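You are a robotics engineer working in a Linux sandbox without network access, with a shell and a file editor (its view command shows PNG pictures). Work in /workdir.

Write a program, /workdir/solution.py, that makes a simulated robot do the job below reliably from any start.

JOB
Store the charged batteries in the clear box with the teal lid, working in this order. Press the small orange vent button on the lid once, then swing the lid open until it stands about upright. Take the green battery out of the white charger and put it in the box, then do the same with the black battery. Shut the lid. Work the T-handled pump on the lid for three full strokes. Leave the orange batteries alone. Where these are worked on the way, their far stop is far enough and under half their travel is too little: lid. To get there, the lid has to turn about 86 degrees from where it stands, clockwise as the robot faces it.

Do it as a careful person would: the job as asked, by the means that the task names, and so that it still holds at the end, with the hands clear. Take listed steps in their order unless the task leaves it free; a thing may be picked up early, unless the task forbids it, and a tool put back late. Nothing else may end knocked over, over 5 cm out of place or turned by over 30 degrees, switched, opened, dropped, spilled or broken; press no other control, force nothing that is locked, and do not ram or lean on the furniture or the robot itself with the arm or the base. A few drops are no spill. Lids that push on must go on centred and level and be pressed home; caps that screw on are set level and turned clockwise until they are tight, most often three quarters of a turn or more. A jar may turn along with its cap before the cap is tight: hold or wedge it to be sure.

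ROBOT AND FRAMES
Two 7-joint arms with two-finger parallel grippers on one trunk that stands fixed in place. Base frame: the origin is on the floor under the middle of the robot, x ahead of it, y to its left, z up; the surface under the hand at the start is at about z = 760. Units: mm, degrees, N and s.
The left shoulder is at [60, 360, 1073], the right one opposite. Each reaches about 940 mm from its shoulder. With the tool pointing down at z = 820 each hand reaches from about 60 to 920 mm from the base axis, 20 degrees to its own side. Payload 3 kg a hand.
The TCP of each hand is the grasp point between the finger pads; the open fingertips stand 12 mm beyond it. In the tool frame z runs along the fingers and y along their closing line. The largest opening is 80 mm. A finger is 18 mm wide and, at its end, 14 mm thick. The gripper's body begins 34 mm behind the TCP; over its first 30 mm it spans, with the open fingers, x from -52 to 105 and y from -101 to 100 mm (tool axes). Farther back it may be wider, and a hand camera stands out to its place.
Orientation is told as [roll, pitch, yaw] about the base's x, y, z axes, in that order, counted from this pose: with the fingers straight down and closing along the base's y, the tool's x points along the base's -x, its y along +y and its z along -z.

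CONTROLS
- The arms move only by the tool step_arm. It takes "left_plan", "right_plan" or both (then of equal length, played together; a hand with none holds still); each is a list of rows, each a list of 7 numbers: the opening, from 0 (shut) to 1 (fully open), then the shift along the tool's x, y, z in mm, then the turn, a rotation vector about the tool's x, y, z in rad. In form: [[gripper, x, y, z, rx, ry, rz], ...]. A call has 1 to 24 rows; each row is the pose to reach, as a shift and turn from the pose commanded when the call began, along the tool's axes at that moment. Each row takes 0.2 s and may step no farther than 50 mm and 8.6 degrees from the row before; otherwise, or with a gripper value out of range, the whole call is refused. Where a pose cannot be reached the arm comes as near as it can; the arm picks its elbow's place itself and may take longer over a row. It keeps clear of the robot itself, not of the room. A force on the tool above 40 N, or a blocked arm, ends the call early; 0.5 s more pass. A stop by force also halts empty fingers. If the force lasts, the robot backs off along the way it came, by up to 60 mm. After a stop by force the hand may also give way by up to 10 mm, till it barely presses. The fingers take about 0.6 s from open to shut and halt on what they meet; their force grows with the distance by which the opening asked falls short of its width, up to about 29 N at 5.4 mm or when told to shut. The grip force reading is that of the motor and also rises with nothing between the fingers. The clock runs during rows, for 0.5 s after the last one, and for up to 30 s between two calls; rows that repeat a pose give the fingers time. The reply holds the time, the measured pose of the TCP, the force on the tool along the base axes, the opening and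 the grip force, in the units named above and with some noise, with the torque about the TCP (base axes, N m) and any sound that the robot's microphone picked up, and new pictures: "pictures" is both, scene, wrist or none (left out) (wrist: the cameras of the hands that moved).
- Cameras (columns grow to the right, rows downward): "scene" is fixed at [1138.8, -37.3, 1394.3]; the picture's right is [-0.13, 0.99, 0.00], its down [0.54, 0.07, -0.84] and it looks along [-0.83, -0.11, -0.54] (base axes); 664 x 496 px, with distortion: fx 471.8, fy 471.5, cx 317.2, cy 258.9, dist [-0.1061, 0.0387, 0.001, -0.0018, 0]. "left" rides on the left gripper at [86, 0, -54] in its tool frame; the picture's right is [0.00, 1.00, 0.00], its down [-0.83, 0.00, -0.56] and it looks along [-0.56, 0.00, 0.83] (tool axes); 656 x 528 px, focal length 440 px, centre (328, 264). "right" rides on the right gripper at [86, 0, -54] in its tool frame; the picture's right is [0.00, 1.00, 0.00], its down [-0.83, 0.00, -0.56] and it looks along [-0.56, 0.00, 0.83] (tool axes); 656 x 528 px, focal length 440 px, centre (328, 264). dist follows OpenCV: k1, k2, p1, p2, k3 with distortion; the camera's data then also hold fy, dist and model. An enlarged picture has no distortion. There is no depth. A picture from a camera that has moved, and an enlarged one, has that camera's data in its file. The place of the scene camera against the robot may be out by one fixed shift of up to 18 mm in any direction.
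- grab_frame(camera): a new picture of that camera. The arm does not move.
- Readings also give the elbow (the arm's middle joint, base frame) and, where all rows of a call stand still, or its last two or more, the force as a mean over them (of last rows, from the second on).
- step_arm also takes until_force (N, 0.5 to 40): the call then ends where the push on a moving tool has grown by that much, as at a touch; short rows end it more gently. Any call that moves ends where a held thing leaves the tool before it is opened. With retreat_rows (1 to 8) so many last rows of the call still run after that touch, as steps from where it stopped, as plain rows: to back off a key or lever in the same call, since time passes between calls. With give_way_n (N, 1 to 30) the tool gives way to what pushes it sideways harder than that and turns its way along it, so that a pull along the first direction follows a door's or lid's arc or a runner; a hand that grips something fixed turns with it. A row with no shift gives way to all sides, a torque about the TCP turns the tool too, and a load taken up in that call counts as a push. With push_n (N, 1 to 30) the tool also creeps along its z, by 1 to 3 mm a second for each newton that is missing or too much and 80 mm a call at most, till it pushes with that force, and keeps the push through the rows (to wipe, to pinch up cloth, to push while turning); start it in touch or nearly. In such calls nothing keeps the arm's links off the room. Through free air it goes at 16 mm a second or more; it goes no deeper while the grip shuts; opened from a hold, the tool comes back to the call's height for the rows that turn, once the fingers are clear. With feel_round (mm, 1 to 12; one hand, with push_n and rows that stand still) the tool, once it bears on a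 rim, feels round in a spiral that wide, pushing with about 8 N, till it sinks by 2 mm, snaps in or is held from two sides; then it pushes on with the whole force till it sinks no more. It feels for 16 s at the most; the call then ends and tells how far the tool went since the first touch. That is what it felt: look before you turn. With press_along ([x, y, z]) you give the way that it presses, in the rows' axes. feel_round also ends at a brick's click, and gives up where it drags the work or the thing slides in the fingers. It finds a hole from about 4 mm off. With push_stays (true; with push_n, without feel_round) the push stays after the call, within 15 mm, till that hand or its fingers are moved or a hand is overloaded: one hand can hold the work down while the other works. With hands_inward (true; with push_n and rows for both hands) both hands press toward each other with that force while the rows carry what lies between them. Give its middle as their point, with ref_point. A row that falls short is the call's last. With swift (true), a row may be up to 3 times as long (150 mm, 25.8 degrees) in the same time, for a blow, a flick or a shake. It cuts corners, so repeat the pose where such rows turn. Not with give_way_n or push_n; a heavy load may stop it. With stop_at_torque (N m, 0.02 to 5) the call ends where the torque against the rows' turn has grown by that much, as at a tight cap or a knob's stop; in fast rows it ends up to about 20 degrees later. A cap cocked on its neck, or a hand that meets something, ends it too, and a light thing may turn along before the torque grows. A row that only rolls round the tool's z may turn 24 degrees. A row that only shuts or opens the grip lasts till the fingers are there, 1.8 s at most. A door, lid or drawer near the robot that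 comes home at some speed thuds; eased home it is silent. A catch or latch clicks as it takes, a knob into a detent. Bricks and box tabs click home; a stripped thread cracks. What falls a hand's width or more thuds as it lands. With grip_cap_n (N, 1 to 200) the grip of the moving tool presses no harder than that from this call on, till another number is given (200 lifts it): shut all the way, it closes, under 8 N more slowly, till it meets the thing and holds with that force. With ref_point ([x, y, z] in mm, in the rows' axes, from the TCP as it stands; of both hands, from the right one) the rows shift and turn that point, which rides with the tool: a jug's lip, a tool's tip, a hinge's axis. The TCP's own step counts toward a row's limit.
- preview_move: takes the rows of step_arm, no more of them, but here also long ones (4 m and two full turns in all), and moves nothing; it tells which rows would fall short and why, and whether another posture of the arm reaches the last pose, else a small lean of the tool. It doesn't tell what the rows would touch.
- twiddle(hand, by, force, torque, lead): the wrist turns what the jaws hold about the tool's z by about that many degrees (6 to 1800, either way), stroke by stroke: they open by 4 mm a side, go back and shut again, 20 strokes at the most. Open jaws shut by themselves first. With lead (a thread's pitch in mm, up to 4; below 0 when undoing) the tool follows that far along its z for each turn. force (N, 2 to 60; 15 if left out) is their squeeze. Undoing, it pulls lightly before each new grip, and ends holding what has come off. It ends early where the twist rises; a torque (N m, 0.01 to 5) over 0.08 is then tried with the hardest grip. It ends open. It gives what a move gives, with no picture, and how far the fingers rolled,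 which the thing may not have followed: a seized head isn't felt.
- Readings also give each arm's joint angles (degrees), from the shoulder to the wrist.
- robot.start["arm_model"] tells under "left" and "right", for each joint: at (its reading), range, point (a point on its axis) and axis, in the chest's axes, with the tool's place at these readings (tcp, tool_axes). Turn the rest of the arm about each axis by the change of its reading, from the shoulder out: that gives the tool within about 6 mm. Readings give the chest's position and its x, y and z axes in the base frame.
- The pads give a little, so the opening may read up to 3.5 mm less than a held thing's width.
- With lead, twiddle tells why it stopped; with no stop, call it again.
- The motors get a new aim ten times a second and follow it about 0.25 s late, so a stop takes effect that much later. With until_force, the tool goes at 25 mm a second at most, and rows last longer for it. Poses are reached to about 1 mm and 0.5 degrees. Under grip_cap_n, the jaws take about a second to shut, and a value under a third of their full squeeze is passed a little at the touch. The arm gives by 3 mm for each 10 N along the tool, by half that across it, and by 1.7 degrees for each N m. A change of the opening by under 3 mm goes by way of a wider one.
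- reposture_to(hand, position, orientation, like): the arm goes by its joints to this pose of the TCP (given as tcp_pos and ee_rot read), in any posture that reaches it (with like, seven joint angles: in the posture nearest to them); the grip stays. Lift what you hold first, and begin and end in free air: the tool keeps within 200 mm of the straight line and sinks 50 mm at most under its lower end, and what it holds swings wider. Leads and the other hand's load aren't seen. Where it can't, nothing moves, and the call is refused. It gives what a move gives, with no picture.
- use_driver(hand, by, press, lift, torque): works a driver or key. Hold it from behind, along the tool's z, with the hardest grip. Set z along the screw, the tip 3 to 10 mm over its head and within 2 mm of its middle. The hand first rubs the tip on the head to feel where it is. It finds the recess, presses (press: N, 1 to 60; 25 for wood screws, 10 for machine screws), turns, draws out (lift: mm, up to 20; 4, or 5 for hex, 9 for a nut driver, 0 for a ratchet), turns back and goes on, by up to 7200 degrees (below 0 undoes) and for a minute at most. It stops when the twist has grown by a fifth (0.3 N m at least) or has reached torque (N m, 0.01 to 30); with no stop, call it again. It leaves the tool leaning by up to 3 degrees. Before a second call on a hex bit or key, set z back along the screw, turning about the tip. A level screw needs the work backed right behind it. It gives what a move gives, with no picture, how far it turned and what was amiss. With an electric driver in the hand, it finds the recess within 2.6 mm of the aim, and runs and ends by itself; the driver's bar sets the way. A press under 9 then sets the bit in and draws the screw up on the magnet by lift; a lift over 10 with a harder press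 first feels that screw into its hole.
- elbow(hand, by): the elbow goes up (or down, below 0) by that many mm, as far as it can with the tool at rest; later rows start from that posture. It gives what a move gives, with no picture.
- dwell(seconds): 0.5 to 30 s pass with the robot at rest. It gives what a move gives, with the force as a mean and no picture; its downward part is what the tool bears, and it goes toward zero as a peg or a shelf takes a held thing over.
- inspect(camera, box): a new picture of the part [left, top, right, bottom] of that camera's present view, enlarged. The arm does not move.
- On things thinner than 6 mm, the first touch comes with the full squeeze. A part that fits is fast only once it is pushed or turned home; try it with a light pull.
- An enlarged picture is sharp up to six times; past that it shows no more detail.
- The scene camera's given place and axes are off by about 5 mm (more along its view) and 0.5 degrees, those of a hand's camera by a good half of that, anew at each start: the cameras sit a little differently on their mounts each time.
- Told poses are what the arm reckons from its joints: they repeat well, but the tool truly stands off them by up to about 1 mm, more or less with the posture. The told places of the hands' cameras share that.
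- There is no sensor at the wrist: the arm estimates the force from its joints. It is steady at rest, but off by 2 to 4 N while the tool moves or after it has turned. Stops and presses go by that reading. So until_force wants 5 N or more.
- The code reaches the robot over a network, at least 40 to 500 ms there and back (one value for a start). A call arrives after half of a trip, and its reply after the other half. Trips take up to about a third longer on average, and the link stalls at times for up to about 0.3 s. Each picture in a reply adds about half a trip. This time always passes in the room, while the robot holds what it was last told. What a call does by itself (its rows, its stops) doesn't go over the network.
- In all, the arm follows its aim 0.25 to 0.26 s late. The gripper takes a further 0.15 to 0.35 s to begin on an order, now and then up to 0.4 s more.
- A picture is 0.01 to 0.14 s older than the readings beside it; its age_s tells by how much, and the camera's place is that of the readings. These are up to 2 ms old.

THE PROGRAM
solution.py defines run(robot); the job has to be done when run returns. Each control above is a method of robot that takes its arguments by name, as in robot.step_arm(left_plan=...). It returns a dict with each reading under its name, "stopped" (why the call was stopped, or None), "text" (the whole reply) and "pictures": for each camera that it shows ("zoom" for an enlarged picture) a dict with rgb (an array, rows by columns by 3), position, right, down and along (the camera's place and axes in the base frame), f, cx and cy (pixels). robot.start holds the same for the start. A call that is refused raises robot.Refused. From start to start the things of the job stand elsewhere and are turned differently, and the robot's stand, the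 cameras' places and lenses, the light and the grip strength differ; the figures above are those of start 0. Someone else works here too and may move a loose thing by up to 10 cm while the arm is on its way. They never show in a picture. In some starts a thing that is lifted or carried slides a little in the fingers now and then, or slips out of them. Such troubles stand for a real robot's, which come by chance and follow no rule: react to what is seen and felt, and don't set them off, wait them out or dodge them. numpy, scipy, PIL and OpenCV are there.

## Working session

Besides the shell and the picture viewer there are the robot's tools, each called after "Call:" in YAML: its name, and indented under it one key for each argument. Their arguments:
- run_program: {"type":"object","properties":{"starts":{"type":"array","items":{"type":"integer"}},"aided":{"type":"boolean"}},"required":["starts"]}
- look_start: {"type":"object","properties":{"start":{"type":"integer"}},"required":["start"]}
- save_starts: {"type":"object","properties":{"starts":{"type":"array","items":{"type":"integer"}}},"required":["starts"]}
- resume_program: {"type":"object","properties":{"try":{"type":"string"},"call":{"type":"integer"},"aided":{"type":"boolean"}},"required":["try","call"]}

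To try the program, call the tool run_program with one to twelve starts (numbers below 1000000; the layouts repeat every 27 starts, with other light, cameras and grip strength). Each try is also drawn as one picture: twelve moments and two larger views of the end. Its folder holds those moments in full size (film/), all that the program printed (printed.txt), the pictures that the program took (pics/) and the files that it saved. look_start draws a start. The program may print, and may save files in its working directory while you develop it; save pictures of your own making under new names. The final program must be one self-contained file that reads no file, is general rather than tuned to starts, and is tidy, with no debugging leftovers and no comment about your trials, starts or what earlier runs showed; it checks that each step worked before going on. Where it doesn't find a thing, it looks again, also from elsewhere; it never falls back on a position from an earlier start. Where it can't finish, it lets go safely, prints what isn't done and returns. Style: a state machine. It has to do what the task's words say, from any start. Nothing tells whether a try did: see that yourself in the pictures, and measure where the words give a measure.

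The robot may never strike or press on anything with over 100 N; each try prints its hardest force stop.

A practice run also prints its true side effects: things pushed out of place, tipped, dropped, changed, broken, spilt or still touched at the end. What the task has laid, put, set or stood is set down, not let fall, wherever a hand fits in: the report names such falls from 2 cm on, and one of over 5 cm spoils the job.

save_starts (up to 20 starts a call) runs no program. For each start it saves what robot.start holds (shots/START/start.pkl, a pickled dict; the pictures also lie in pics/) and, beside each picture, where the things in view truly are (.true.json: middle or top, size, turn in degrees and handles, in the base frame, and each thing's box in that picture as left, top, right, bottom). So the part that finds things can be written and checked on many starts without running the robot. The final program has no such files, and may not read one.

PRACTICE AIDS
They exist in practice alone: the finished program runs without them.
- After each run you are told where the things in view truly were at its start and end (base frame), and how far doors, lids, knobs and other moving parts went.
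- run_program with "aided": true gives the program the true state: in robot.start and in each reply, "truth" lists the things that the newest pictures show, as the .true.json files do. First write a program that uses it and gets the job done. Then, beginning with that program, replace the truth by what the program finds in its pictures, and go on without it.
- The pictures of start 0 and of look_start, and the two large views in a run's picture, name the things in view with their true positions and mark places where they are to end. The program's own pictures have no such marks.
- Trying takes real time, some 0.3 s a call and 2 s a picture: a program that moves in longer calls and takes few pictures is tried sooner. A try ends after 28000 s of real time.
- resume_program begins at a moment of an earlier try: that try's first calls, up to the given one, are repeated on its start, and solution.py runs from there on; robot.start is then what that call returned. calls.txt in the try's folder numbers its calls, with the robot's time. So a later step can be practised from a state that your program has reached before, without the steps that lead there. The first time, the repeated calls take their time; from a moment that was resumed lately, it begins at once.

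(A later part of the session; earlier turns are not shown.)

View /tmp/m.jpg

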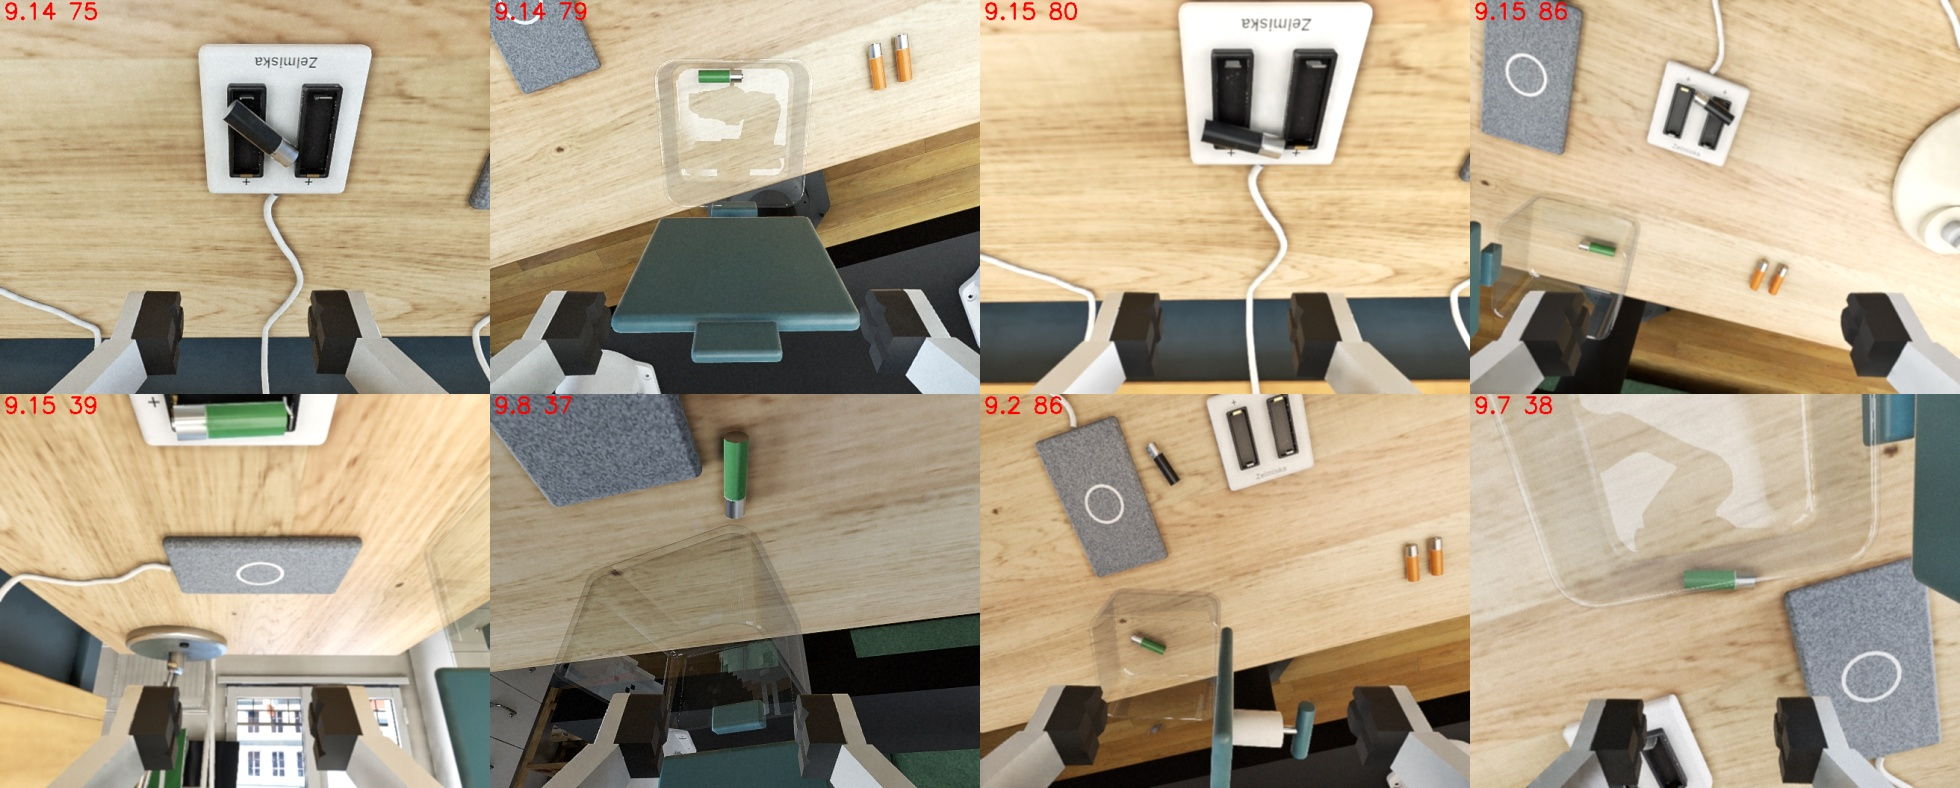

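```bash
cd /workdir && cat src/a_things.py src/b_vision.py
```

```text
"""Store the two charged batteries in the vacuum box.

A state machine (class Job) vents and opens the box, moves the green and then
the black battery into it, shuts the lid and pumps three strokes. Things are
found by fitting their shapes to the pictures, and are looked at again just
before they are touched. Every path is tried on a model of the arm first.

Lengths are in mm and angles in degrees. A pose is (x, y, z, facing, lean):
facing is the heading of the hand's camera side, and lean tips the fingers
toward that side, about their closing line.
"""
import enum
import itertools
import operator
from typing import NamedTuple

import cv2
import numpy as np
from scipy.spatial.transform import Rotation

DESK = 760.0
HOVER = DESK + 340            # at this height the hand turns freely over the open lid
ALOFT = DESK + 510            # at this height the hands come to the work and leave it
WIDE = 80.0                   # the gripper's full opening
STROKES = 3
FREE_STEP, CARRY_STEP = 45.0, 25.0    # length of a row, with empty fingers and with a battery
GATE = np.array([420.0, 0.0, ALOFT, 180.0, 0.0])   # the pose between parking and the work

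# The box, as (from the hinge toward the tab, along the hinge, height).
HINGE = np.array([0.0, 0.0, DESK + 94])
MIDDLE = np.array([83.0, 0.0, DESK + 4])
RIM = DESK + 88
INSIDE = 71.0                 # from the middle to a wall
BUTTON = np.array([125.0, 45.0, DESK + 104])
TAB = np.array([177.0, 0.0, DESK + 93])
TAB_WIDTH = 50.0
HANDLE = np.array([73.0, 0.0, DESK + 172])
HANDLE_WIDTH = 16.0
PUMP_TRAVEL = 40.0
UPRIGHT = 90.0
AJAR = 2.5                    # a lid that is seen above this angle is not shut

# The charger and its batteries.
PLATE_TOP = DESK + 14
BAY_OFFSET = 22.0
BAY_TOP = DESK + 22
SEATED = DESK + 26            # height of a battery's axis in its bay
CELL_WIDTH = 13.5
CELL_LENGTH = 50.0

# The fingers, along the tool from the TCP.
FINGERTIP = 12.0
GROOVE = 3.0
PALM = 34.0

SCORE = operator.itemgetter(0)        # candidates are ranked as (score, candidate)


class Setback(Exception):
    """A step did not work; it may be tried again after a new look."""


# --------------------------------------------------------------------------
# Shapes
# --------------------------------------------------------------------------

CORNERS = np.array(list(itertools.product((-1.0, 1.0), repeat=3)))
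ROUNDING = np.array(list(itertools.product((0.0, 1.0), repeat=3))[1:])
ROUNDING /= np.linalg.norm(ROUNDING, axis=1, keepdims=True)


def turn(axis, angle):
    return Rotation.from_euler(axis, angle, degrees=True).as_matrix()


def wrap(angle):
    return (angle + 180.0) % 360.0 - 180.0


def bearing(x, y):
    return np.degrees(np.arctan2(y, x))


def apart(a, b):
    """Distance between two places, seen from above."""
    return float(np.hypot(a[0] - b[0], a[1] - b[1]))


def block(low, high, radius):
    """Points whose hull is a block with rounded edges."""
    low, high = np.array(low, float), np.array(high, float)
    reach = (high - low) / 2 - radius + radius * ROUNDING
    return ((low + high) / 2 + CORNERS[:, None] * reach).reshape(-1, 3)


def rod(centre, axis, length, width):
    """Points whose hull is a cylinder along axis 0, 1 or 2."""
    angles = np.linspace(0, 2 * np.pi, 16, endpoint=False)
    points = [(end * length, width * np.cos(a), width * np.sin(a))
              for end in (-1, 1) for a in angles]
    return np.roll(points, axis, 1) / 2 + centre


# The slab has points along its length, so that a part of it can be drawn
# when the rest is behind the camera.
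LID_PARTS = (
    np.vstack([block((9.5, -78, RIM - 1), (end, 78, RIM + 12), 5.5) for end in (60, 110, 161.5)]),
    block((156, -24.7, RIM + 1), (185, 24.7, RIM + 9), 2.2),
    rod(HANDLE, 1, 60, HANDLE_WIDTH))
HINGE_PART = block((-6.5, -24.5, RIM - 22), (7, 24.5, RIM), 2)
BARREL_PART = rod((HANDLE[0], 0, RIM + 38), 2, 52, 32)
SLEEVE_PART = rod((0, 0, 0), 0, 35, CELL_WIDTH)       # the coloured part of a battery
PAD_PART = np.array(
    [(side * (2.65 + 6.8 * np.cos(a)), WIDE / 2 + y, 5 + 6.8 * np.sin(a))
     for side in (-1, 1) for a in np.linspace(0, np.pi / 2, 5) for y in (0.3, 8.95)]
    + [(x, WIDE / 2 + y, -5.8) for x in (-9.45, 9.45) for y in (0.3, 8.7)])


class Box(NamedTuple):
    """The middle of the hinge, the heading of the tab and the lid's angle."""
    x: float
    y: float
    heading: float
    angle: float

    def on_body(self, points):
        return np.asarray(points) @ turn("z", self.heading).T + (self.x, self.y, 0)

    def on_lid(self, points):
        return self.on_body((points - HINGE) @ turn("y", -self.angle).T + HINGE)

    @property
    def middle(self):
        return self.on_body(MIDDLE)

    def centred(self, place):
        x, y = np.asarray(place[:2]) - self.middle[:2] + (self.x, self.y)
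        return self._replace(x=x, y=y)

    def holds(self, place):
        offset = (place - self.middle) @ turn("z", self.heading)
        return bool(np.abs(offset[:2]).max() < INSIDE + 2)

    def shape(self):
        """The teal solids, and those that may hide them."""
        teal = [self.on_lid(part) for part in LID_PARTS] + [self.on_body(HINGE_PART)]
        return teal, [self.on_lid(BARREL_PART)]

    def blocks(self):
        """Blocks (frame, low, high) to keep clear of: the walls, and the parts of the lid."""
        walls = [(self.on_body, (x, -75, DESK), (x + 4, 75, RIM)) for x in (8, 154)]
        walls += [(self.on_body, (8, y, DESK), (158, y + 4, RIM)) for y in (-75, 71)]
        return walls, [(self.on_lid, (0, -77, RIM), (160, 77, RIM + 12)),
                       (self.on_lid, (160, -25, RIM), (184, 25, RIM + 10)),
                       (self.on_lid, (57, -16, RIM), (89, 16, RIM + 64)),
                       (self.on_lid, HANDLE - (8, 30, 8), HANDLE + (8, 30, 8))]


class Charger(NamedTuple):
    """The point between the bays, and the heading of their length."""
    x: float
    y: float
    heading: float

    def on_body(self, points):
        return np.asarray(points) @ turn("z", self.heading).T + (self.x, self.y, 0)

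    def bears(self, place):
        offset = (place - self.on_body((0, 0, 0))) @ turn("z", self.heading)
        return bool(np.abs(offset[:2]).max() < 45)

    def shape(self):
        """The black bays, and the batteries that may hide them."""
        sides = (-BAY_OFFSET, BAY_OFFSET)
        bays = [block((-30, y - 11.1, DESK + 12), (30, y + 11.1, BAY_TOP), 1.6) for y in sides]
        cells = [rod((0, y, SEATED), 0, CELL_LENGTH + 2, CELL_WIDTH) for y in sides]
        return [self.on_body(bay) for bay in bays], [self.on_body(cell) for cell in cells]


class Cell(NamedTuple):
    """A battery: its middle, the heading of its length, and whether it is in a bay."""
    place: np.ndarray
    heading: float
    seated: bool


# --------------------------------------------------------------------------
# Seeing
# --------------------------------------------------------------------------

class View:
    """A picture with its camera, and maps of the colours that matter."""

    def __init__(self, picture, place=None, axes=None):
        told_axes = [picture[key] for key in ("right", "down", "along")]
        self.place = np.array(picture["position"] if place is None else place, float)
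        self.axes = np.array(told_axes if axes is None else axes, float)
        self.focal = np.array([picture["f"], picture.get("fy") or picture["f"]], float)
        self.centre = np.array([picture["cx"], picture["cy"]]) - 0.5
        dist = picture.get("dist")
        self.dist = np.zeros(5) if dist is None else np.array(dist, float)

        rgb = cv2.GaussianBlur(np.asarray(picture["rgb"], np.float32), (0, 0), 0.7)
        red, green, blue = cv2.split(rgb)
        level = (red + green + blue) / 3 + 20
        tint = (green - red + 0.3 * (green - blue)) / level     # about 0 for wood and for greys
        tint -= np.median(tint[level > np.percentile(level, 60) - 1])
        self.teal = np.clip(tint / 0.25 + 0.15, 0, 1)
        self.green = (green - np.maximum(red, blue)) / level
        self.orange = (red - green) / level
        self.warm = (red - blue) / level
        self.light = red / np.float32(np.percentile(red[::4, ::4], 85) + 1)
        self.dark = np.clip((150 - np.maximum(np.maximum(red, green), blue)) / 110, 0, 1)
        self.clear = np.zeros_like(red)
        self.clear[4:-4, 4:-4] = 1

    def depth(self, points):
        return (points - self.place) @ self.axes[2]

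    def project(self, points):
        local = (points - self.place) @ self.axes.T
        depth = np.maximum(local[..., 2], 1.0)
        x, y = local[..., 0] / depth, local[..., 1] / depth
        if self.dist.any():
            k1, k2, p1, p2, k3 = self.dist
            r = np.minimum(x * x + y * y, 1.5)
            x, y = (x * k + 2 * p1 * x * y + p2 * (r + 2 * x * x),
                    y * k + 2 * p2 * x * y + p1 * (r + 2 * y * y))
        return np.stack([x, y], -1) * self.focal + self.centre

    def ground(self, pixels, height):
        """Where the rays through these pixels pass the given height."""
        flat = (np.reshape(pixels, (-1, 1, 2)) - self.centre) / self.focal
        flat = cv2.undistortPoints(flat, np.eye(3), self.dist)[:, 0]
        rays = flat @ self.axes[:2] + self.axes[2]
        return self.place + rays * (height - self.place[2]) / np.minimum(rays[:, 2:], -1e-3)

    def erase(self, image, solids):
        for solid in solids:
            pixels = np.round(self.project(solid)).astype(np.int32)
            cv2.fillConvexPoly(image, cv2.convexHull(pixels), 0)

    def at(self, image, points):
        return sample(image, self.project(points))


def sample(image, pixels):
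    x, y = (np.atleast_2d(pixels[..., k]).astype(np.float32) for k in (0, 1))
    return cv2.remap(image, x, y, cv2.INTER_LINEAR).reshape(pixels.shape[:-1])


def blobs(mask, least_area):
    found = cv2.findContours(mask.astype(np.uint8), cv2.RETR_EXTERNAL, cv2.CHAIN_APPROX_NONE)[0]
    return [blob for blob in found if cv2.contourArea(blob) >= least_area]


def within_reach(place):
    return 200 < place[0] < 1000 and abs(place[1]) < 600


def desk_grid(span, step):
    steps = np.arange(-span, span + 0.1, step)
    return np.array([(x, y, 0.0) for x in steps for y in steps])


class Outline:
    """Evenly spaced points on the outline that convex solids have in a view."""

    def __init__(self, view, solids, covers):
        points = np.vstack(solids + covers)
        pixels, depth = view.project(points), view.depth(points)
        owner = np.repeat(np.arange(len(solids + covers)), [len(s) for s in solids + covers])
        hulls = {}
        for n in np.unique(owner):
            mine = np.flatnonzero((owner == n) & (depth > 20))
            if len(mine) > 3:
                order = cv2.convexHull(pixels[mine].astype(np.float32), returnPoints=False)
                ring = mine[order[:, 0]]
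                sides = pixels[np.roll(ring, -1)] - pixels[ring]
                length = np.linalg.norm(sides, axis=1) + 1e-9
                hulls[n] = ring, sides[:, ::-1] * (1, -1) / length[:, None], length
        rows = [np.zeros((0, 5))]
        for n in sorted(set(hulls) & set(range(len(solids)))):
            ring, normal, length = hulls[n]
            way = np.r_[0, np.cumsum(length)]
            marks = np.arange(0, way[-1], np.clip(3.0, way[-1] / 1500, way[-1] / 30))
            side = np.searchsorted(way, marks, "right").clip(1, len(ring)) - 1
            a, b, share = ring[side], np.roll(ring, -1)[side], (marks - way[side]) / length[side]
            spots = pixels[a] + (pixels[b] - pixels[a]) * share[:, None]
            free = np.ones(len(marks), bool)
            for other, out, _ in (hull for m, hull in hulls.items() if m != n):
                free &= (spots @ out.T - (out * pixels[other]).sum(1)).max(1) > 2
            share = share * depth[a] / (share * depth[a] + (1 - share) * depth[b])
            rows.append(np.column_stack([a, b, share, normal[side]])[free])
        rows = np.vstack(rows)
        self.ends, self.share, self.normal = rows[:, :2].T.astype(int), rows[:, 2:3], rows[:, 3:]

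    def on(self, solids):
        """The same points on solids that may have moved a little."""
        first, second = np.vstack(solids)[self.ends]
        return first + (second - first) * self.share


def slide_outline(view, image, shape, shifts, slack):
    """The shift at which a shape stands out best in a colour map, and how well."""
    outline = Outline(view, *shape)
    some = slice(None, None, len(outline.normal) // 120 + 1)
    points, normal = outline.on(shape[0])[some], outline.normal[some]
    if len(points) < 10:
        return 0.0, np.zeros(3)
    across = normal * np.maximum(slack * view.focal[0] / view.depth(points), 1.5)[:, None]
    pixels = view.project(points + shifts[:, None])
    inner, outer = pixels - across, pixels + across
    seen = sample(view.clear, inner) * sample(view.clear, outer)
    contrast = (seen * (sample(image, inner) - sample(image, outer))).mean(1)
    best = np.argmax(contrast * (1 - 1e-3 * np.linalg.norm(shifts, axis=1)))
    return float(contrast[best]), shifts[best]


def fit_outline(view, image, shape, guess, spread, reaches):
    """Fit shape(values) to the edges of a colour map.

    Gives the values, the share of the visible outline that lies on an edge,
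    and the share of the outline that is visible.
    """
    guess, stiffness = np.array(guess, float), np.array(spread, float) ** -2
    values = guess.copy()
    for reach in reaches:
        solids, covers = shape(values)
        outline = Outline(view, solids, covers)
        if len(outline.normal) < 20:
            return guess, 0.0, 0.0
        pixels = view.project(outline.on(solids))
        steps = np.arange(-reach - 1, reach + 1.1, 0.5)
        lines = pixels[:, None] + steps[:, None] * outline.normal[:, None]
        seen = sample(view.clear, lines).min(1) > 0.9
        if seen.sum() < 20:
            return guess, 0.0, 0.0
        profile = sample(image, lines)
        drop = profile[:, :-4] - profile[:, 4:]
        near = np.abs(np.arange(drop.shape[1]) - drop.argmax(1)[:, None]) <= 3
        peak = near * np.clip(drop - drop.max(1, keepdims=True) / 2, 0, None) + 1e-9
        offset = peak @ steps[2:-2] / peak.sum(1)
        trust = seen * np.clip(drop.max(1) / 0.25 - 0.2, 0, 1)
        nudged = [view.project(outline.on(shape(values + nudge)[0]))
                  for nudge in 0.05 * np.eye(len(values))]
        slope = ((nudged - pixels) * outline.normal).sum(2).T / 0.05
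        change = np.zeros(len(values))
        for scale in reach / np.array([1, 2, 3, 4]):
            weight = 0.1 * trust / (1 + ((offset - slope @ change) / scale) ** 2) ** 2
            change = np.linalg.solve(slope.T * weight @ slope + np.diag(stiffness),
                                     slope.T @ (weight * offset) + stiffness * (guess - values))
        values += change
    leeway = 1.2 + view.focal[0] / view.depth(outline.on(solids))
    matched = (np.abs(offset - slope @ change) < leeway) & (trust > 0.4)
    return values, matched.sum() / seen.sum(), seen.mean()


class Mount(NamedTuple):
    """A hand camera's place and axes in the tool frame, and how sure they are."""
    place: np.ndarray
    axes: np.ndarray
    match: float


def calibrate(picture, tcp, tool):
    """Correct the told mount of a hand camera by where it sees the open finger pads."""
    told = [picture[key] for key in ("right", "down", "along")]
    view = View(picture, (picture["position"] - tcp) @ tool, np.array(told) @ tool)

    def twist(values):
        return Rotation.from_rotvec(view.axes[2] * values[3], degrees=True).as_matrix()

    def pads(values):
        return [PAD_PART * (1, side, 1) @ twist(values).T + values[:3] for side in (-1, 1)], []

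    toward = -view.place / np.linalg.norm(view.place)
    shifts = np.vstack([desk_grid(8, 0.5) @ view.axes + toward * far for far in range(-6, 7, 3)])
    shift = slide_outline(view, view.dark, pads(np.zeros(4)), shifts, 0.65)[1]
    values, match, _ = fit_outline(view, view.dark, pads, [*shift, 0], (5, 5, 5, 0.5), (6, 4, 3))
    if match < 0.6:
        return Mount(view.place, view.axes, 0.0)
    return Mount((view.place - values[:3]) @ twist(values), view.axes @ twist(values), match)


def fit_box(view, box, span, step):
    """Settle a guess of the box on its outline; also gives fit_outline's two shares."""
    shift = slide_outline(view, view.teal, box.shape(), desk_grid(span, step), 0.7 * step)[1]
    values, match, seen = fit_outline(
        view, view.teal, lambda values: Box(*values).shape(),
        box.centred(box.middle + shift), (6, 6, 4, 5 if box.angle else 1), (14, 8, 6, 5))
    box = Box(*values)
    return box._replace(angle=box.angle if box.angle > AJAR else 0.0), match, seen


def sees_button(view, box):
    spots = box.on_lid(BUTTON + desk_grid(4, 4))
    return bool(np.mean(view.at(view.orange, spots) > 0.4) > 0.7)


def track_box(view, box):
    """The box, if the view shows it about where it was."""
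    found, match, _ = fit_box(view, box, 9, 3)
    return found if match > 0.55 and apart(found.middle, box.middle) < 14 else None


def search_box(view, angles, known=None):
    """Look for the box all over a view. Gives a score up to about 1, and the box."""
    headings = range(0, 360, 15) if known is None else known.heading + np.arange(-45, 46, 15)
    guesses = []
    for blob, angle in itertools.product(blobs(view.teal * view.clear > 0.55, 400), angles):
        edge = view.ground(blob[::3], RIM + 10 + 80 * np.sin(np.radians(angle)))
        size = cv2.contourArea(edge[:, :2].astype(np.float32))
        if not within_reach(edge.mean(0)) or size < 2500:
            continue
        for heading in headings:
            box = Box(0, 0, heading, angle)
            box = box.centred(edge.mean(0) + box.middle - box.on_lid(LID_PARTS[0]).mean(0))
            contrast, shift = slide_outline(view, view.teal, box.shape(), desk_grid(70, 10), 7)
            guesses.append((contrast, box.centred(box.middle + shift)))
    results = [(0.0, None)]
    for _, guess in sorted(guesses, reverse=True)[:6]:
        box, match, seen = fit_box(view, guess, 8, 4)
        face = box.on_lid(desk_grid(50, 20) + (MIDDLE[0], 0, RIM + 6))
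        filled = view.at(view.teal * view.clear, face).sum() / (view.at(view.clear, face).sum() + 1)
        doubt = 0.7 if box.angle < 20 and not sees_button(view, box) else 1.0
        results.append((match * min(1, seen / 0.7) * min(1, filled / 0.6) * doubt, box))
    return max(results, key=SCORE)


def track_charger(view, charger):
    """The charger, if the view shows it about where it was."""
    dark = np.clip(1.1 - view.light / 0.8, 0, 1)
    shift = slide_outline(view, dark, charger.shape(), desk_grid(21, 1.5), 1.5)[1]
    values, match, seen = fit_outline(view, dark, lambda values: Charger(*values).shape(),
                                      np.add(charger, shift), (5, 5, 5), (5, 3, 2))
    steep = apart(view.place, values) < 1.8 * (view.place[2] - DESK)
    return Charger(*values) if steep and match > 0.6 and seen > 0.6 else None


def search_charger(view):
    """Look all over a view for two dark bays side by side on white."""
    grid = np.stack(np.meshgrid(np.arange(250, 1050, 2.5), np.arange(-600, 600, 2.5),
                                [BAY_TOP - 3], indexing="ij"), -1)[:, :, 0]
    white = np.clip(view.light / 0.8, 0, 1) * np.clip(1.4 - 2 * np.abs(view.warm), 0, 1)
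    dark = np.clip(1.3 - view.light / 0.6, 0, 1)
    pixels = view.project(grid)
    white, dark = sample(white * view.clear, pixels), sample(dark * view.clear, pixels)
    window = desk_grid(60, 2.5).reshape(49, 49, 3)
    guesses = []
    for heading in range(-90, 90, 10):
        along, across, _ = np.moveaxis(window @ turn("z", heading), -1, 0)
        strips = ((dark, -BAY_OFFSET, 9), (dark, BAY_OFFSET, 9),
                  (white, 0, 5), (white, -42, 4), (white, 42, 4))
        score = 1.0
        for image, middle, half in strips:
            kernel = np.float32((np.abs(along) < 28) & (np.abs(across - middle) < half))
            score = score * cv2.filter2D(image, -1, kernel / kernel.sum())
        x, y, _ = grid.reshape(-1, 3)[score.argmax()]
        guesses.append((score.max(), Charger(x, y, heading)))
    score, guess = max(guesses)
    return track_charger(view, guess) if score > 0.15 else None


def seated_cell(view, colour, charger):
    """The battery of that colour, if it is in a bay. The black one shows by its bright cap."""
    def shade(image, side, first, last):
        spots = [(x, side + y, SEATED) for x in np.linspace(first, last, 5) for y in (-3, 0, 3)]
        return np.median(view.at(image, charger.on_body(spots)))

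    scores = {"green": [(0.12, None)], "black": [(0.17, None)]}
    for side in (-BAY_OFFSET, BAY_OFFSET):
        cell = Cell(charger.on_body((0, side, SEATED)), charger.heading, True)
        green = shade(view.green, side, -8, 8)
        cap = max(shade(view.light, side, 14, 23), shade(view.light, side, -23, -14))
        scores["green"].append((green, cell))
        scores["black"].append(((cap - shade(view.light, side, -8, 8)) * (green < 0.12), cell))
    return max(scores[colour], key=SCORE)[1]


def fit_cell(view, image, guess):
    """Settle a guess (x, y, z, heading) of a lying battery on its sleeve. Gives a score too."""
    def placed(points, values):
        return points @ turn("z", values[3]).T + values[:3]

    values, match, seen = fit_outline(view, image, lambda at: ([placed(SLEEVE_PART, at)], []),
                                      guess, (8, 8, 4, 10), (8, 5, 4))
    ground = view.at(view.light, placed(rod((0, 0, 0), 2, 0, 60) * (1, 0.6, 1), values))
    filled = view.at(image, placed(desk_grid(12, 3) * (1, 0.45, 1), values)).mean()
    score = match * seen * min(1, np.mean(ground > 0.45) / 0.7) * min(1, filled / 0.6) ** 2
    return score, Cell(values[:3], values[3], False)


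def loose_cell(view, colour, box, charger, near):
    """The battery of that colour, if the view shows it lying loose. Far ones must be plainer."""
    image = np.clip(view.green / 0.2 + 0.2, 0, 1)
    if colour == "black":
        image = np.clip(1.4 - view.light / 0.55, 0, 1) * (view.green < 0.08)
        image *= np.clip(2.5 - np.abs(view.warm) / 0.15, 0, 1)
    gloss = np.ones([int(np.clip(3 * view.focal[0] / (view.place[2] - DESK), 3, 9)) | 1] * 2)
    mask = cv2.morphologyEx(image * view.clear, cv2.MORPH_OPEN, np.ones((3, 3)))
    mask = cv2.morphologyEx(mask, cv2.MORPH_CLOSE, gloss)
    view.erase(mask, [box.on_body(HINGE_PART)] + charger.shape()[0] * (colour == "black"))
    results = [(0.5, None)]
    for blob in blobs(cv2.morphologyEx(mask, cv2.MORPH_OPEN, gloss) > 0.5, 40):
        perched = charger.bears(view.ground(blob, BAY_TOP).mean(0))
        height = (PLATE_TOP if perched else DESK) + 1 + CELL_WIDTH / 2
        edge = view.ground(blob, height)[:, :2].astype(np.float32)
        (x, y), (length, width), heading = cv2.minAreaRect(edge)
        if length < width:
            length, width, heading = width, length, heading + 90
        if within_reach((x, y)) and 20 < length < 70 and 9 < width < 28:
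            places = (x, y, height) + np.outer((0, -7, 7), turn("z", heading)[:, 0])
            fits = [fit_cell(view, image, [*place, heading]) for place in places]
            if perched:       # the dark bays break up its outline, so the patch has to do
                fits.append((0.7, Cell(places[0], heading, False)))
            results += [(score - apart(cell.place, near) / 1000, cell) for score, cell in fits]
    return max(results, key=SCORE)[1]
```

```bash
cd /workdir && cat src/c_arm.py
```

```text
# --------------------------------------------------------------------------
# Moving
# --------------------------------------------------------------------------

# Balls (x, y, z, radius) that cover the left hand and wrist, in the tool frame.
HAND_BALLS = np.array(
    [(0, y, -56, 20) for y in np.linspace(-82, 82, 7)]
    + [(0, y, -76, 26) for y in np.linspace(-78, 78, 5)]
    + [(0, y, -96, 30) for y in (-70, 0, 70)]
    + [(-38, y, z, 17) for y in (-8, 8) for z in (-68, -88)]
    + [(88, 0, -57, 21), (65, 0, -72, 12), (45, 0, -85, 12), (0, 60, -122, 30)]
    + [(0, 0, z, 48) for z in (-130, -175, -207, -245)], float)
# Balls (along, across, radius) that cover the forearm, from the wrist.
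FOREARM_BALLS = np.array(
    [(0, 0, 56), (0, 40, 52), (0, 82, 50), (-50, 92, 36), (-90, 88, 35), (-130, 80, 35),
     (-175, 50, 45), (-220, 10, 56), (-270, 0, 58), (-330, 0, 60)], float)
FINGER_PART = np.array([(x, y, z) for x in (-11, 11) for y, z in
                        ((-1, 13), (15, 13), (-1, -8), (30, -34), (8, -34))], float)
LOAD_PART = block((-30, -9, -3), (30, 9, 20), 4)


def pose_at(place, facing, lean):
    return np.array([*place, facing, lean], float)


def at_height(pose, height):
    return np.array([*pose[:2], height, *pose[3:]], float)


def raised(pose, by):
    return at_height(pose, pose[2] + by)


def tool_axes(poses):
    """The tool's axes, as columns, at one pose or at several."""
    angles = np.insert(poses[..., 3:], 1, 180.0, axis=-1)
    return Rotation.from_euler("ZXY", angles, degrees=True).as_matrix()


def strides(a, b, step, swing):
    """How many steps of that length and turn lie between two poses."""
    return max(np.linalg.norm((b - a)[:3]) / step, np.linalg.norm((b - a)[3:]) / swing)


def between(a, b, step, swing):
    """Evenly spaced poses after a, up to b."""
    return list(np.linspace(a, b, int(np.ceil(strides(a, b, step, swing))) + 1)[1:])


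class Arm:
    """A model of one arm that works on many postures at once."""

    def __init__(self, start, name):
        model = start["arm_model"][name]
        origin, chest = np.array(start["chest position"]), np.array(start["chest axes"])
        self.side = 1 if name == "left" else -1
        self.rest = np.array(model["at"])
        self.least, self.most = np.array(model["range"]).T
        self.points = model["point"] @ chest + origin
        self.axes = model["axis"] @ chest
        self.tcp = model["tcp"] @ chest + origin
        self.tool = (model["tool_axes"] @ chest).T

    def forward(self, joints):
        """The TCP, the tool's axes, and the point and axis of each joint."""
        turned = np.tile(np.eye(3), (len(joints), 1, 1))
        points, axes = [np.tile(self.points[0], (len(joints), 1))], []
        links = np.diff([*self.points, self.tcp], axis=0)
        for link, axis, angles in zip(links, self.axes, (joints - self.rest).T):
            axes.append(turned @ axis)
            turned = turned @ Rotation.from_rotvec(np.outer(angles, axis), degrees=True).as_matrix()
            points.append(points[-1] + turned @ link)
        return points[-1], turned @ self.tool, np.stack(points[:-1], 1), np.stack(axes, 1)

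    def reach(self, joints, poses):
        """The nearest postures for these poses, and by how much they miss."""
        goal = tool_axes(poses)
        for _ in range(3):
            tcp, tool, points, axes = self.forward(joints)
            miss = np.hstack([poses[:, :3] - tcp, 150 * np.cross(tool, goal, axis=1).sum(2)])
            slope = np.concatenate([np.cross(axes, tcp[:, None] - points), 300 * axes], 2)
            damped = slope.transpose(0, 2, 1) @ slope + 100 * np.eye(6)
            change = (slope @ np.linalg.solve(damped, miss[:, :, None]))[:, :, 0]
            joints = np.clip(joints + np.degrees(change), self.least, self.most)
        return joints, np.linalg.norm(miss, axis=1)

    def postures(self, pose, sways):
        """Postures for a high pose near the robot, with the elbow swayed to either side."""
        joints = np.array([(20 - sway, -12, sway, 100, 0, 90, 20) for sway in sways], float)
        for _ in range(4):
            joints, _ = self.reach(joints, np.tile(pose, (len(sways), 1)))
        return joints

    def leeway(self, joints):
        """Degrees left to a joint's stop, a stretched elbow or a folded wrist."""
        return np.column_stack([joints - self.least, self.most - joints,
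                                joints[:, 3] - 33, 145 - joints[:, 5]]).min(1)

    def balls(self, joints, extra):
        """Centres and radii of the extra balls on the tool, then of those on the arm."""
        tcp, tool, points, axes = self.forward(joints)
        hand = np.vstack([extra, HAND_BALLS * (1, self.side, 1, 1)])
        centres = [tcp[:, None] + hand[:, :3] @ tool.transpose(0, 2, 1),
                   points[:, 4:5] - self.side * FOREARM_BALLS[:, :2] @ axes[:, 4:6]]
        return np.concatenate(centres, 1), np.r_[hand[:, 3], FOREARM_BALLS[:, 2]]


class Hand:
    """One arm of the robot: its moves, its readings and its camera."""

    def __init__(self, robot, name):
        self.robot, self.name, self.reply = robot, name, robot.start
        self.arm = Arm(robot.start, name)
        self.mount = calibrate(robot.start["pictures"][name], *self.measured())
        self.parking = GATE + (0, 460 * self.arm.side, 0, 0, 0)
        self.pose, self.opening, self.sounds = self.parking, WIDE, ""
        self.view = self.viewed = None
        self.adopt_readings()

    def reading(self, key):
        return np.array(self.reply[f"{self.name}_{key}"], float)

    def measured(self):
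        turned = Rotation.from_euler("xyz", self.reading("ee_rot"), degrees=True).as_matrix()
        return self.reading("tcp_pos"), turned * (-1, 1, -1)

    def adopt_readings(self):
        """Take the measured pose as the commanded one."""
        place, self.tool = self.measured()
        facing = bearing(-self.tool[1, 1], self.tool[0, 1])
        lean = bearing(-self.tool[2, 2], self.tool[2, 0])
        self.pose = pose_at(place, self.pose[3] + wrap(facing - self.pose[3]), lean)

    @property
    def parked(self):
        return apart(self.pose, self.parking) < 50

    def grips(self, width):
        return bool(self.opening == 0 and abs(self.reading("width") - width) < 4.5)

    def play(self, poses, **options):
        """Play one row for each pose. Gives why the robot stopped early, or None."""
        self.sounds = ""
        for batch in np.array_split(poses, (len(poses) + 23) // 24):
            tools = tool_axes(batch)
            rows = np.column_stack([np.full(len(batch), self.opening / WIDE),
                                    (batch - self.pose)[:, :3] @ self.tool,
                                    Rotation.from_matrix(self.tool.T @ tools).as_rotvec()])
            self.reply = self.robot.step_arm(**{f"{self.name}_plan": rows.tolist()}, **options)
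            self.sounds += "".join(line for line in self.reply["text"].splitlines()
                                   if line.startswith("heard"))
            self.pose, self.tool = batch[-1], tools[-1]
            if self.reply["stopped"]:
                self.pose = batch[len(batch) // 2]
                self.adopt_readings()
                return self.reply["stopped"]
        return None

    def move(self, corners, step=FREE_STEP):
        """Go by straight lines through these poses, with that many mm to a row."""
        poses = []
        for a, b in zip([self.pose, *corners], corners):
            leg = between(a, b, step, 8.0)
            poses += leg + leg[-1:]
        self.settle(self.play(poses or [self.pose]))

    def glide(self, curve, rows):
        """Follow evenly spaced poses in so many rows, slowly at the beginning and the end."""
        curve = np.array([self.pose, *curve])
        progress = (1 - np.cos(np.linspace(0, np.pi, rows + 1)[1:])) / 2
        marks = np.linspace(0, 1, len(curve))
        self.settle(self.play(np.column_stack([np.interp(progress, marks, c) for c in curve.T])))

    def reposture(self, pose, joints):
        """Go by the joints from one high pose to another."""
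        self.reply = self.robot.reposture_to(hand=self.name, position=pose[:3].tolist(),
                                             orientation=[0, 0, 0], like=joints.tolist())
        self.pose = pose
        self.settle(self.reply["stopped"])

    def settle(self, stopped):
        """Check that a move got to its end, and keep the commanded pose true."""
        aim = self.pose
        self.adopt_readings()
        error = strides(aim, self.pose, 3.0, 1.5)
        if stopped or error > 4:
            raise Setback(stopped or f"the {self.name} hand fell short of its aim")
        if error < 1:
            self.pose, self.tool = aim, tool_axes(aim)

    def sink(self, height, force=8.0):
        """Go slowly down to a height. Tells whether a touch ended the move before."""
        stopped = self.play(between(self.pose, at_height(self.pose, height), 20.0, 8.0),
                            until_force=force)
        return bool(stopped)

    def set_opening(self, opening, force=200):
        self.opening = opening
        self.play([self.pose] * 2, grip_cap_n=force)

    def look(self):
        """The view from this hand since its last move."""
        if self.viewed is not self.reply:
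            picture = self.robot.grab_frame(camera=self.name)["pictures"][self.name]
            self.view, self.viewed = self.view_of(picture), self.reply
        return self.view

    def view_of(self, picture):
        """A picture from this hand as it stands, without the fingers and their load."""
        tcp, tool = self.measured()
        view = View(picture, tcp + tool @ self.mount.place, self.mount.axes @ tool.T)
        finger = FINGER_PART + (0, self.reading("width") / 2, 0)
        parts = [finger, finger * (1, -1, 1)] + [LOAD_PART] * self.grips(CELL_WIDTH)
        view.erase(view.clear, [part @ tool.T + tcp for part in parts])
        return view


# --------------------------------------------------------------------------
# Planning
# --------------------------------------------------------------------------

class Route(NamedTuple):
    """How a hand gets to a piece of work, and the poses of that work."""
    hand: Hand
    gated: bool               # whether it begins at the gate, or where the hand is
    joints: np.ndarray        # the posture in which it begins
    way: list
    work: np.ndarray
    choice: int
    dislike: float


def gaps(centres, radii, frame, low, high):
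    """From each ball to a block whose corners are given in a thing's frame."""
    middle = np.add(low, high) / 2
    axes = frame(middle + np.eye(3)) - frame(middle)
    beyond = np.abs((centres - frame(middle)) @ axes.T) - np.subtract(high, middle)
    return np.linalg.norm(np.maximum(beyond, 0), axis=-1) - radii


def shortfall(value, wanted, unit):
    return (np.maximum(wanted - value, 0) / unit) ** 2


class Planner:
    """Picks the hand, the grasp and the way that keep farthest from everything."""

    HOPELESS = 1000.0
    DETOUR = 3.0              # what it costs to go by the gate

    def __init__(self, box, charger, opening, loaded):
        self.loaded = loaded
        self.fingers = [(0, side * (opening / 2 + out), z, radius) for side in (-1, 1)
                        for out, z, radius in ((6, 4, 8), (12, -17, 13))]
        if loaded:
            self.fingers.append((0, 0, FINGERTIP, CELL_LENGTH / 2))
        self.middle = GATE[:3] if box is None else box.middle
        self.walls, self.solids = ([], []) if box is None else box.blocks()
        sides = [self.middle[1]]
        if charger is not None:
            self.solids.append((charger.on_body, (-50, -50, DESK), (50, 50, SEATED + 7)))
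            sides.append(charger.y)
        self.zone = min(sides) - 120, max(sides) + 120

    def best(self, hands, choices, sways=(-55, -30, 0, 30, 55)):
        """The best route for one of the choices, each a dislike and the poses of the work.

        The choices are first ranked as if nothing stood between the hand and
        the work; real ways are then tried for the best few.
        """
        starts = [(hand, False, hand.reading("joint angles")) for hand in hands if not hand.parked]
        if sways:
            starts += [(hand, True, joints) for hand in hands
                       for joints in hand.arm.postures(GATE, sways)]
        drafts = [Route(hand, gated, joints, [GATE if gated else hand.pose, work[0]],
                        work, choice, dislike + self.DETOUR * gated)
                  for hand, gated, joints in starts
                  for choice, (dislike, poses) in enumerate(choices)
                  for work in self.windings(hand, np.array(poses))]
        routes = [draft._replace(way=way) for _, draft in self.ranked(drafts, True)[:8]
                  for way in self.ways(*draft.way)]
        cost, route = self.ranked(routes, False)[0]
        if cost > self.HOPELESS:
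            raise Setback("there is no clear way to the place")
        return route

    @staticmethod
    def windings(hand, work):
        """The work with its facing counted in each way that the wrist might allow."""
        whole_turns = [work + (0, 0, 0, 360 * n, 0) for n in range(-2, 3)]
        return [w for w in whole_turns if abs(w[0, 3] - 180 + 80 * hand.arm.side) < 210]

    def ways(self, start, goal):
        """Ways between two poses, at several heights, that rise, turn and sink at several spots."""
        if strides(start, goal, 30, 15) < 1:
            return [[start, goal]]
        spots = start[:2], self.middle[:2], goal[:2]
        heights = np.unique(np.maximum([RIM + 105, HOVER - 90, HOVER], min(start[2], goal[2])))
        return [[start, *(pose_at((*spots[n], height), *pose[3:])
                          for n, pose in zip(order, (start, start, goal, goal))), goal]
                for height in heights
                for order in itertools.combinations_with_replacement(range(3), 4)]

    def ranked(self, routes, draft):
        pairs = []
        for hand in dict.fromkeys(route.hand for route in routes):
            own = [route for route in routes if route.hand is hand]
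            pairs += zip(self.costs(hand.arm, own, draft), own)
        return sorted(pairs, key=SCORE)

    def costs(self, arm, routes, draft):
        """Play the routes on the arm's model, and add up what speaks against each."""
        paths, arrivals = [], np.zeros(len(routes))
        for k, route in enumerate(routes):
            corners = [*route.way, *route.work[1:]]
            legs = [between(a, b, 30, 12) for a, b in zip(corners, corners[1:])]
            paths.append(sum(legs, []))
            arrivals[k] = sum(map(len, legs[:len(route.way) - 1]))
        joints = np.array([route.joints for route in routes])
        costs = np.array([route.dislike for route in routes], float)
        lengths = np.array([len(path) for path in paths])
        for n in range(lengths.max()):
            live = np.flatnonzero((n < lengths) & (costs < self.HOPELESS))
            if not live.size:
                break
            poses = np.array([paths[k][n] for k in live])
            joints[live], miss = arm.reach(joints[live], poses)
            costs[live] += (0.03 + self.loaded * (poses[:, 2] - DESK) / 2000
                            + shortfall(arm.leeway(joints[live]), 14, 8)
                            + self.HOPELESS * (miss > 3))
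            if draft:
                live = live[n >= arrivals[live] - 1]
            if live.size:
                costs[live] += self.crowding(arm, joints[live], n >= arrivals[live])
        return costs

    def crowding(self, arm, joints, working):
        """How much too near to things each posture comes. At work the fingers may touch."""
        centres, radii = arm.balls(joints, self.fingers)
        excused = 1e3 * np.outer(working, np.arange(len(radii)) < len(self.fingers))
        x, y, z = np.moveaxis(centres, -1, 0)
        room = np.min([gaps(centres, radii, *wall) for wall in self.walls]
                      + [gaps(centres, radii, *solid) + excused for solid in self.solids]
                      + [z - radii - DESK + excused], axis=2)
        cost = ((shortfall(room, 35, 25) + shortfall(room, 0, 0.4)).sum(0)
                + shortfall(room[len(self.walls):], 14, 4).sum(0))

        # Tall things may stand beside the work, so the arm keeps over it where it can.
        stray = np.min([np.maximum(self.zone[0] - y, y - self.zone[1]),
                        x - self.middle[0], z - (DESK + 280), ALOFT - 30 - z], axis=0) + radii
        return cost + shortfall(-stray.max(1), 0, 60)
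```

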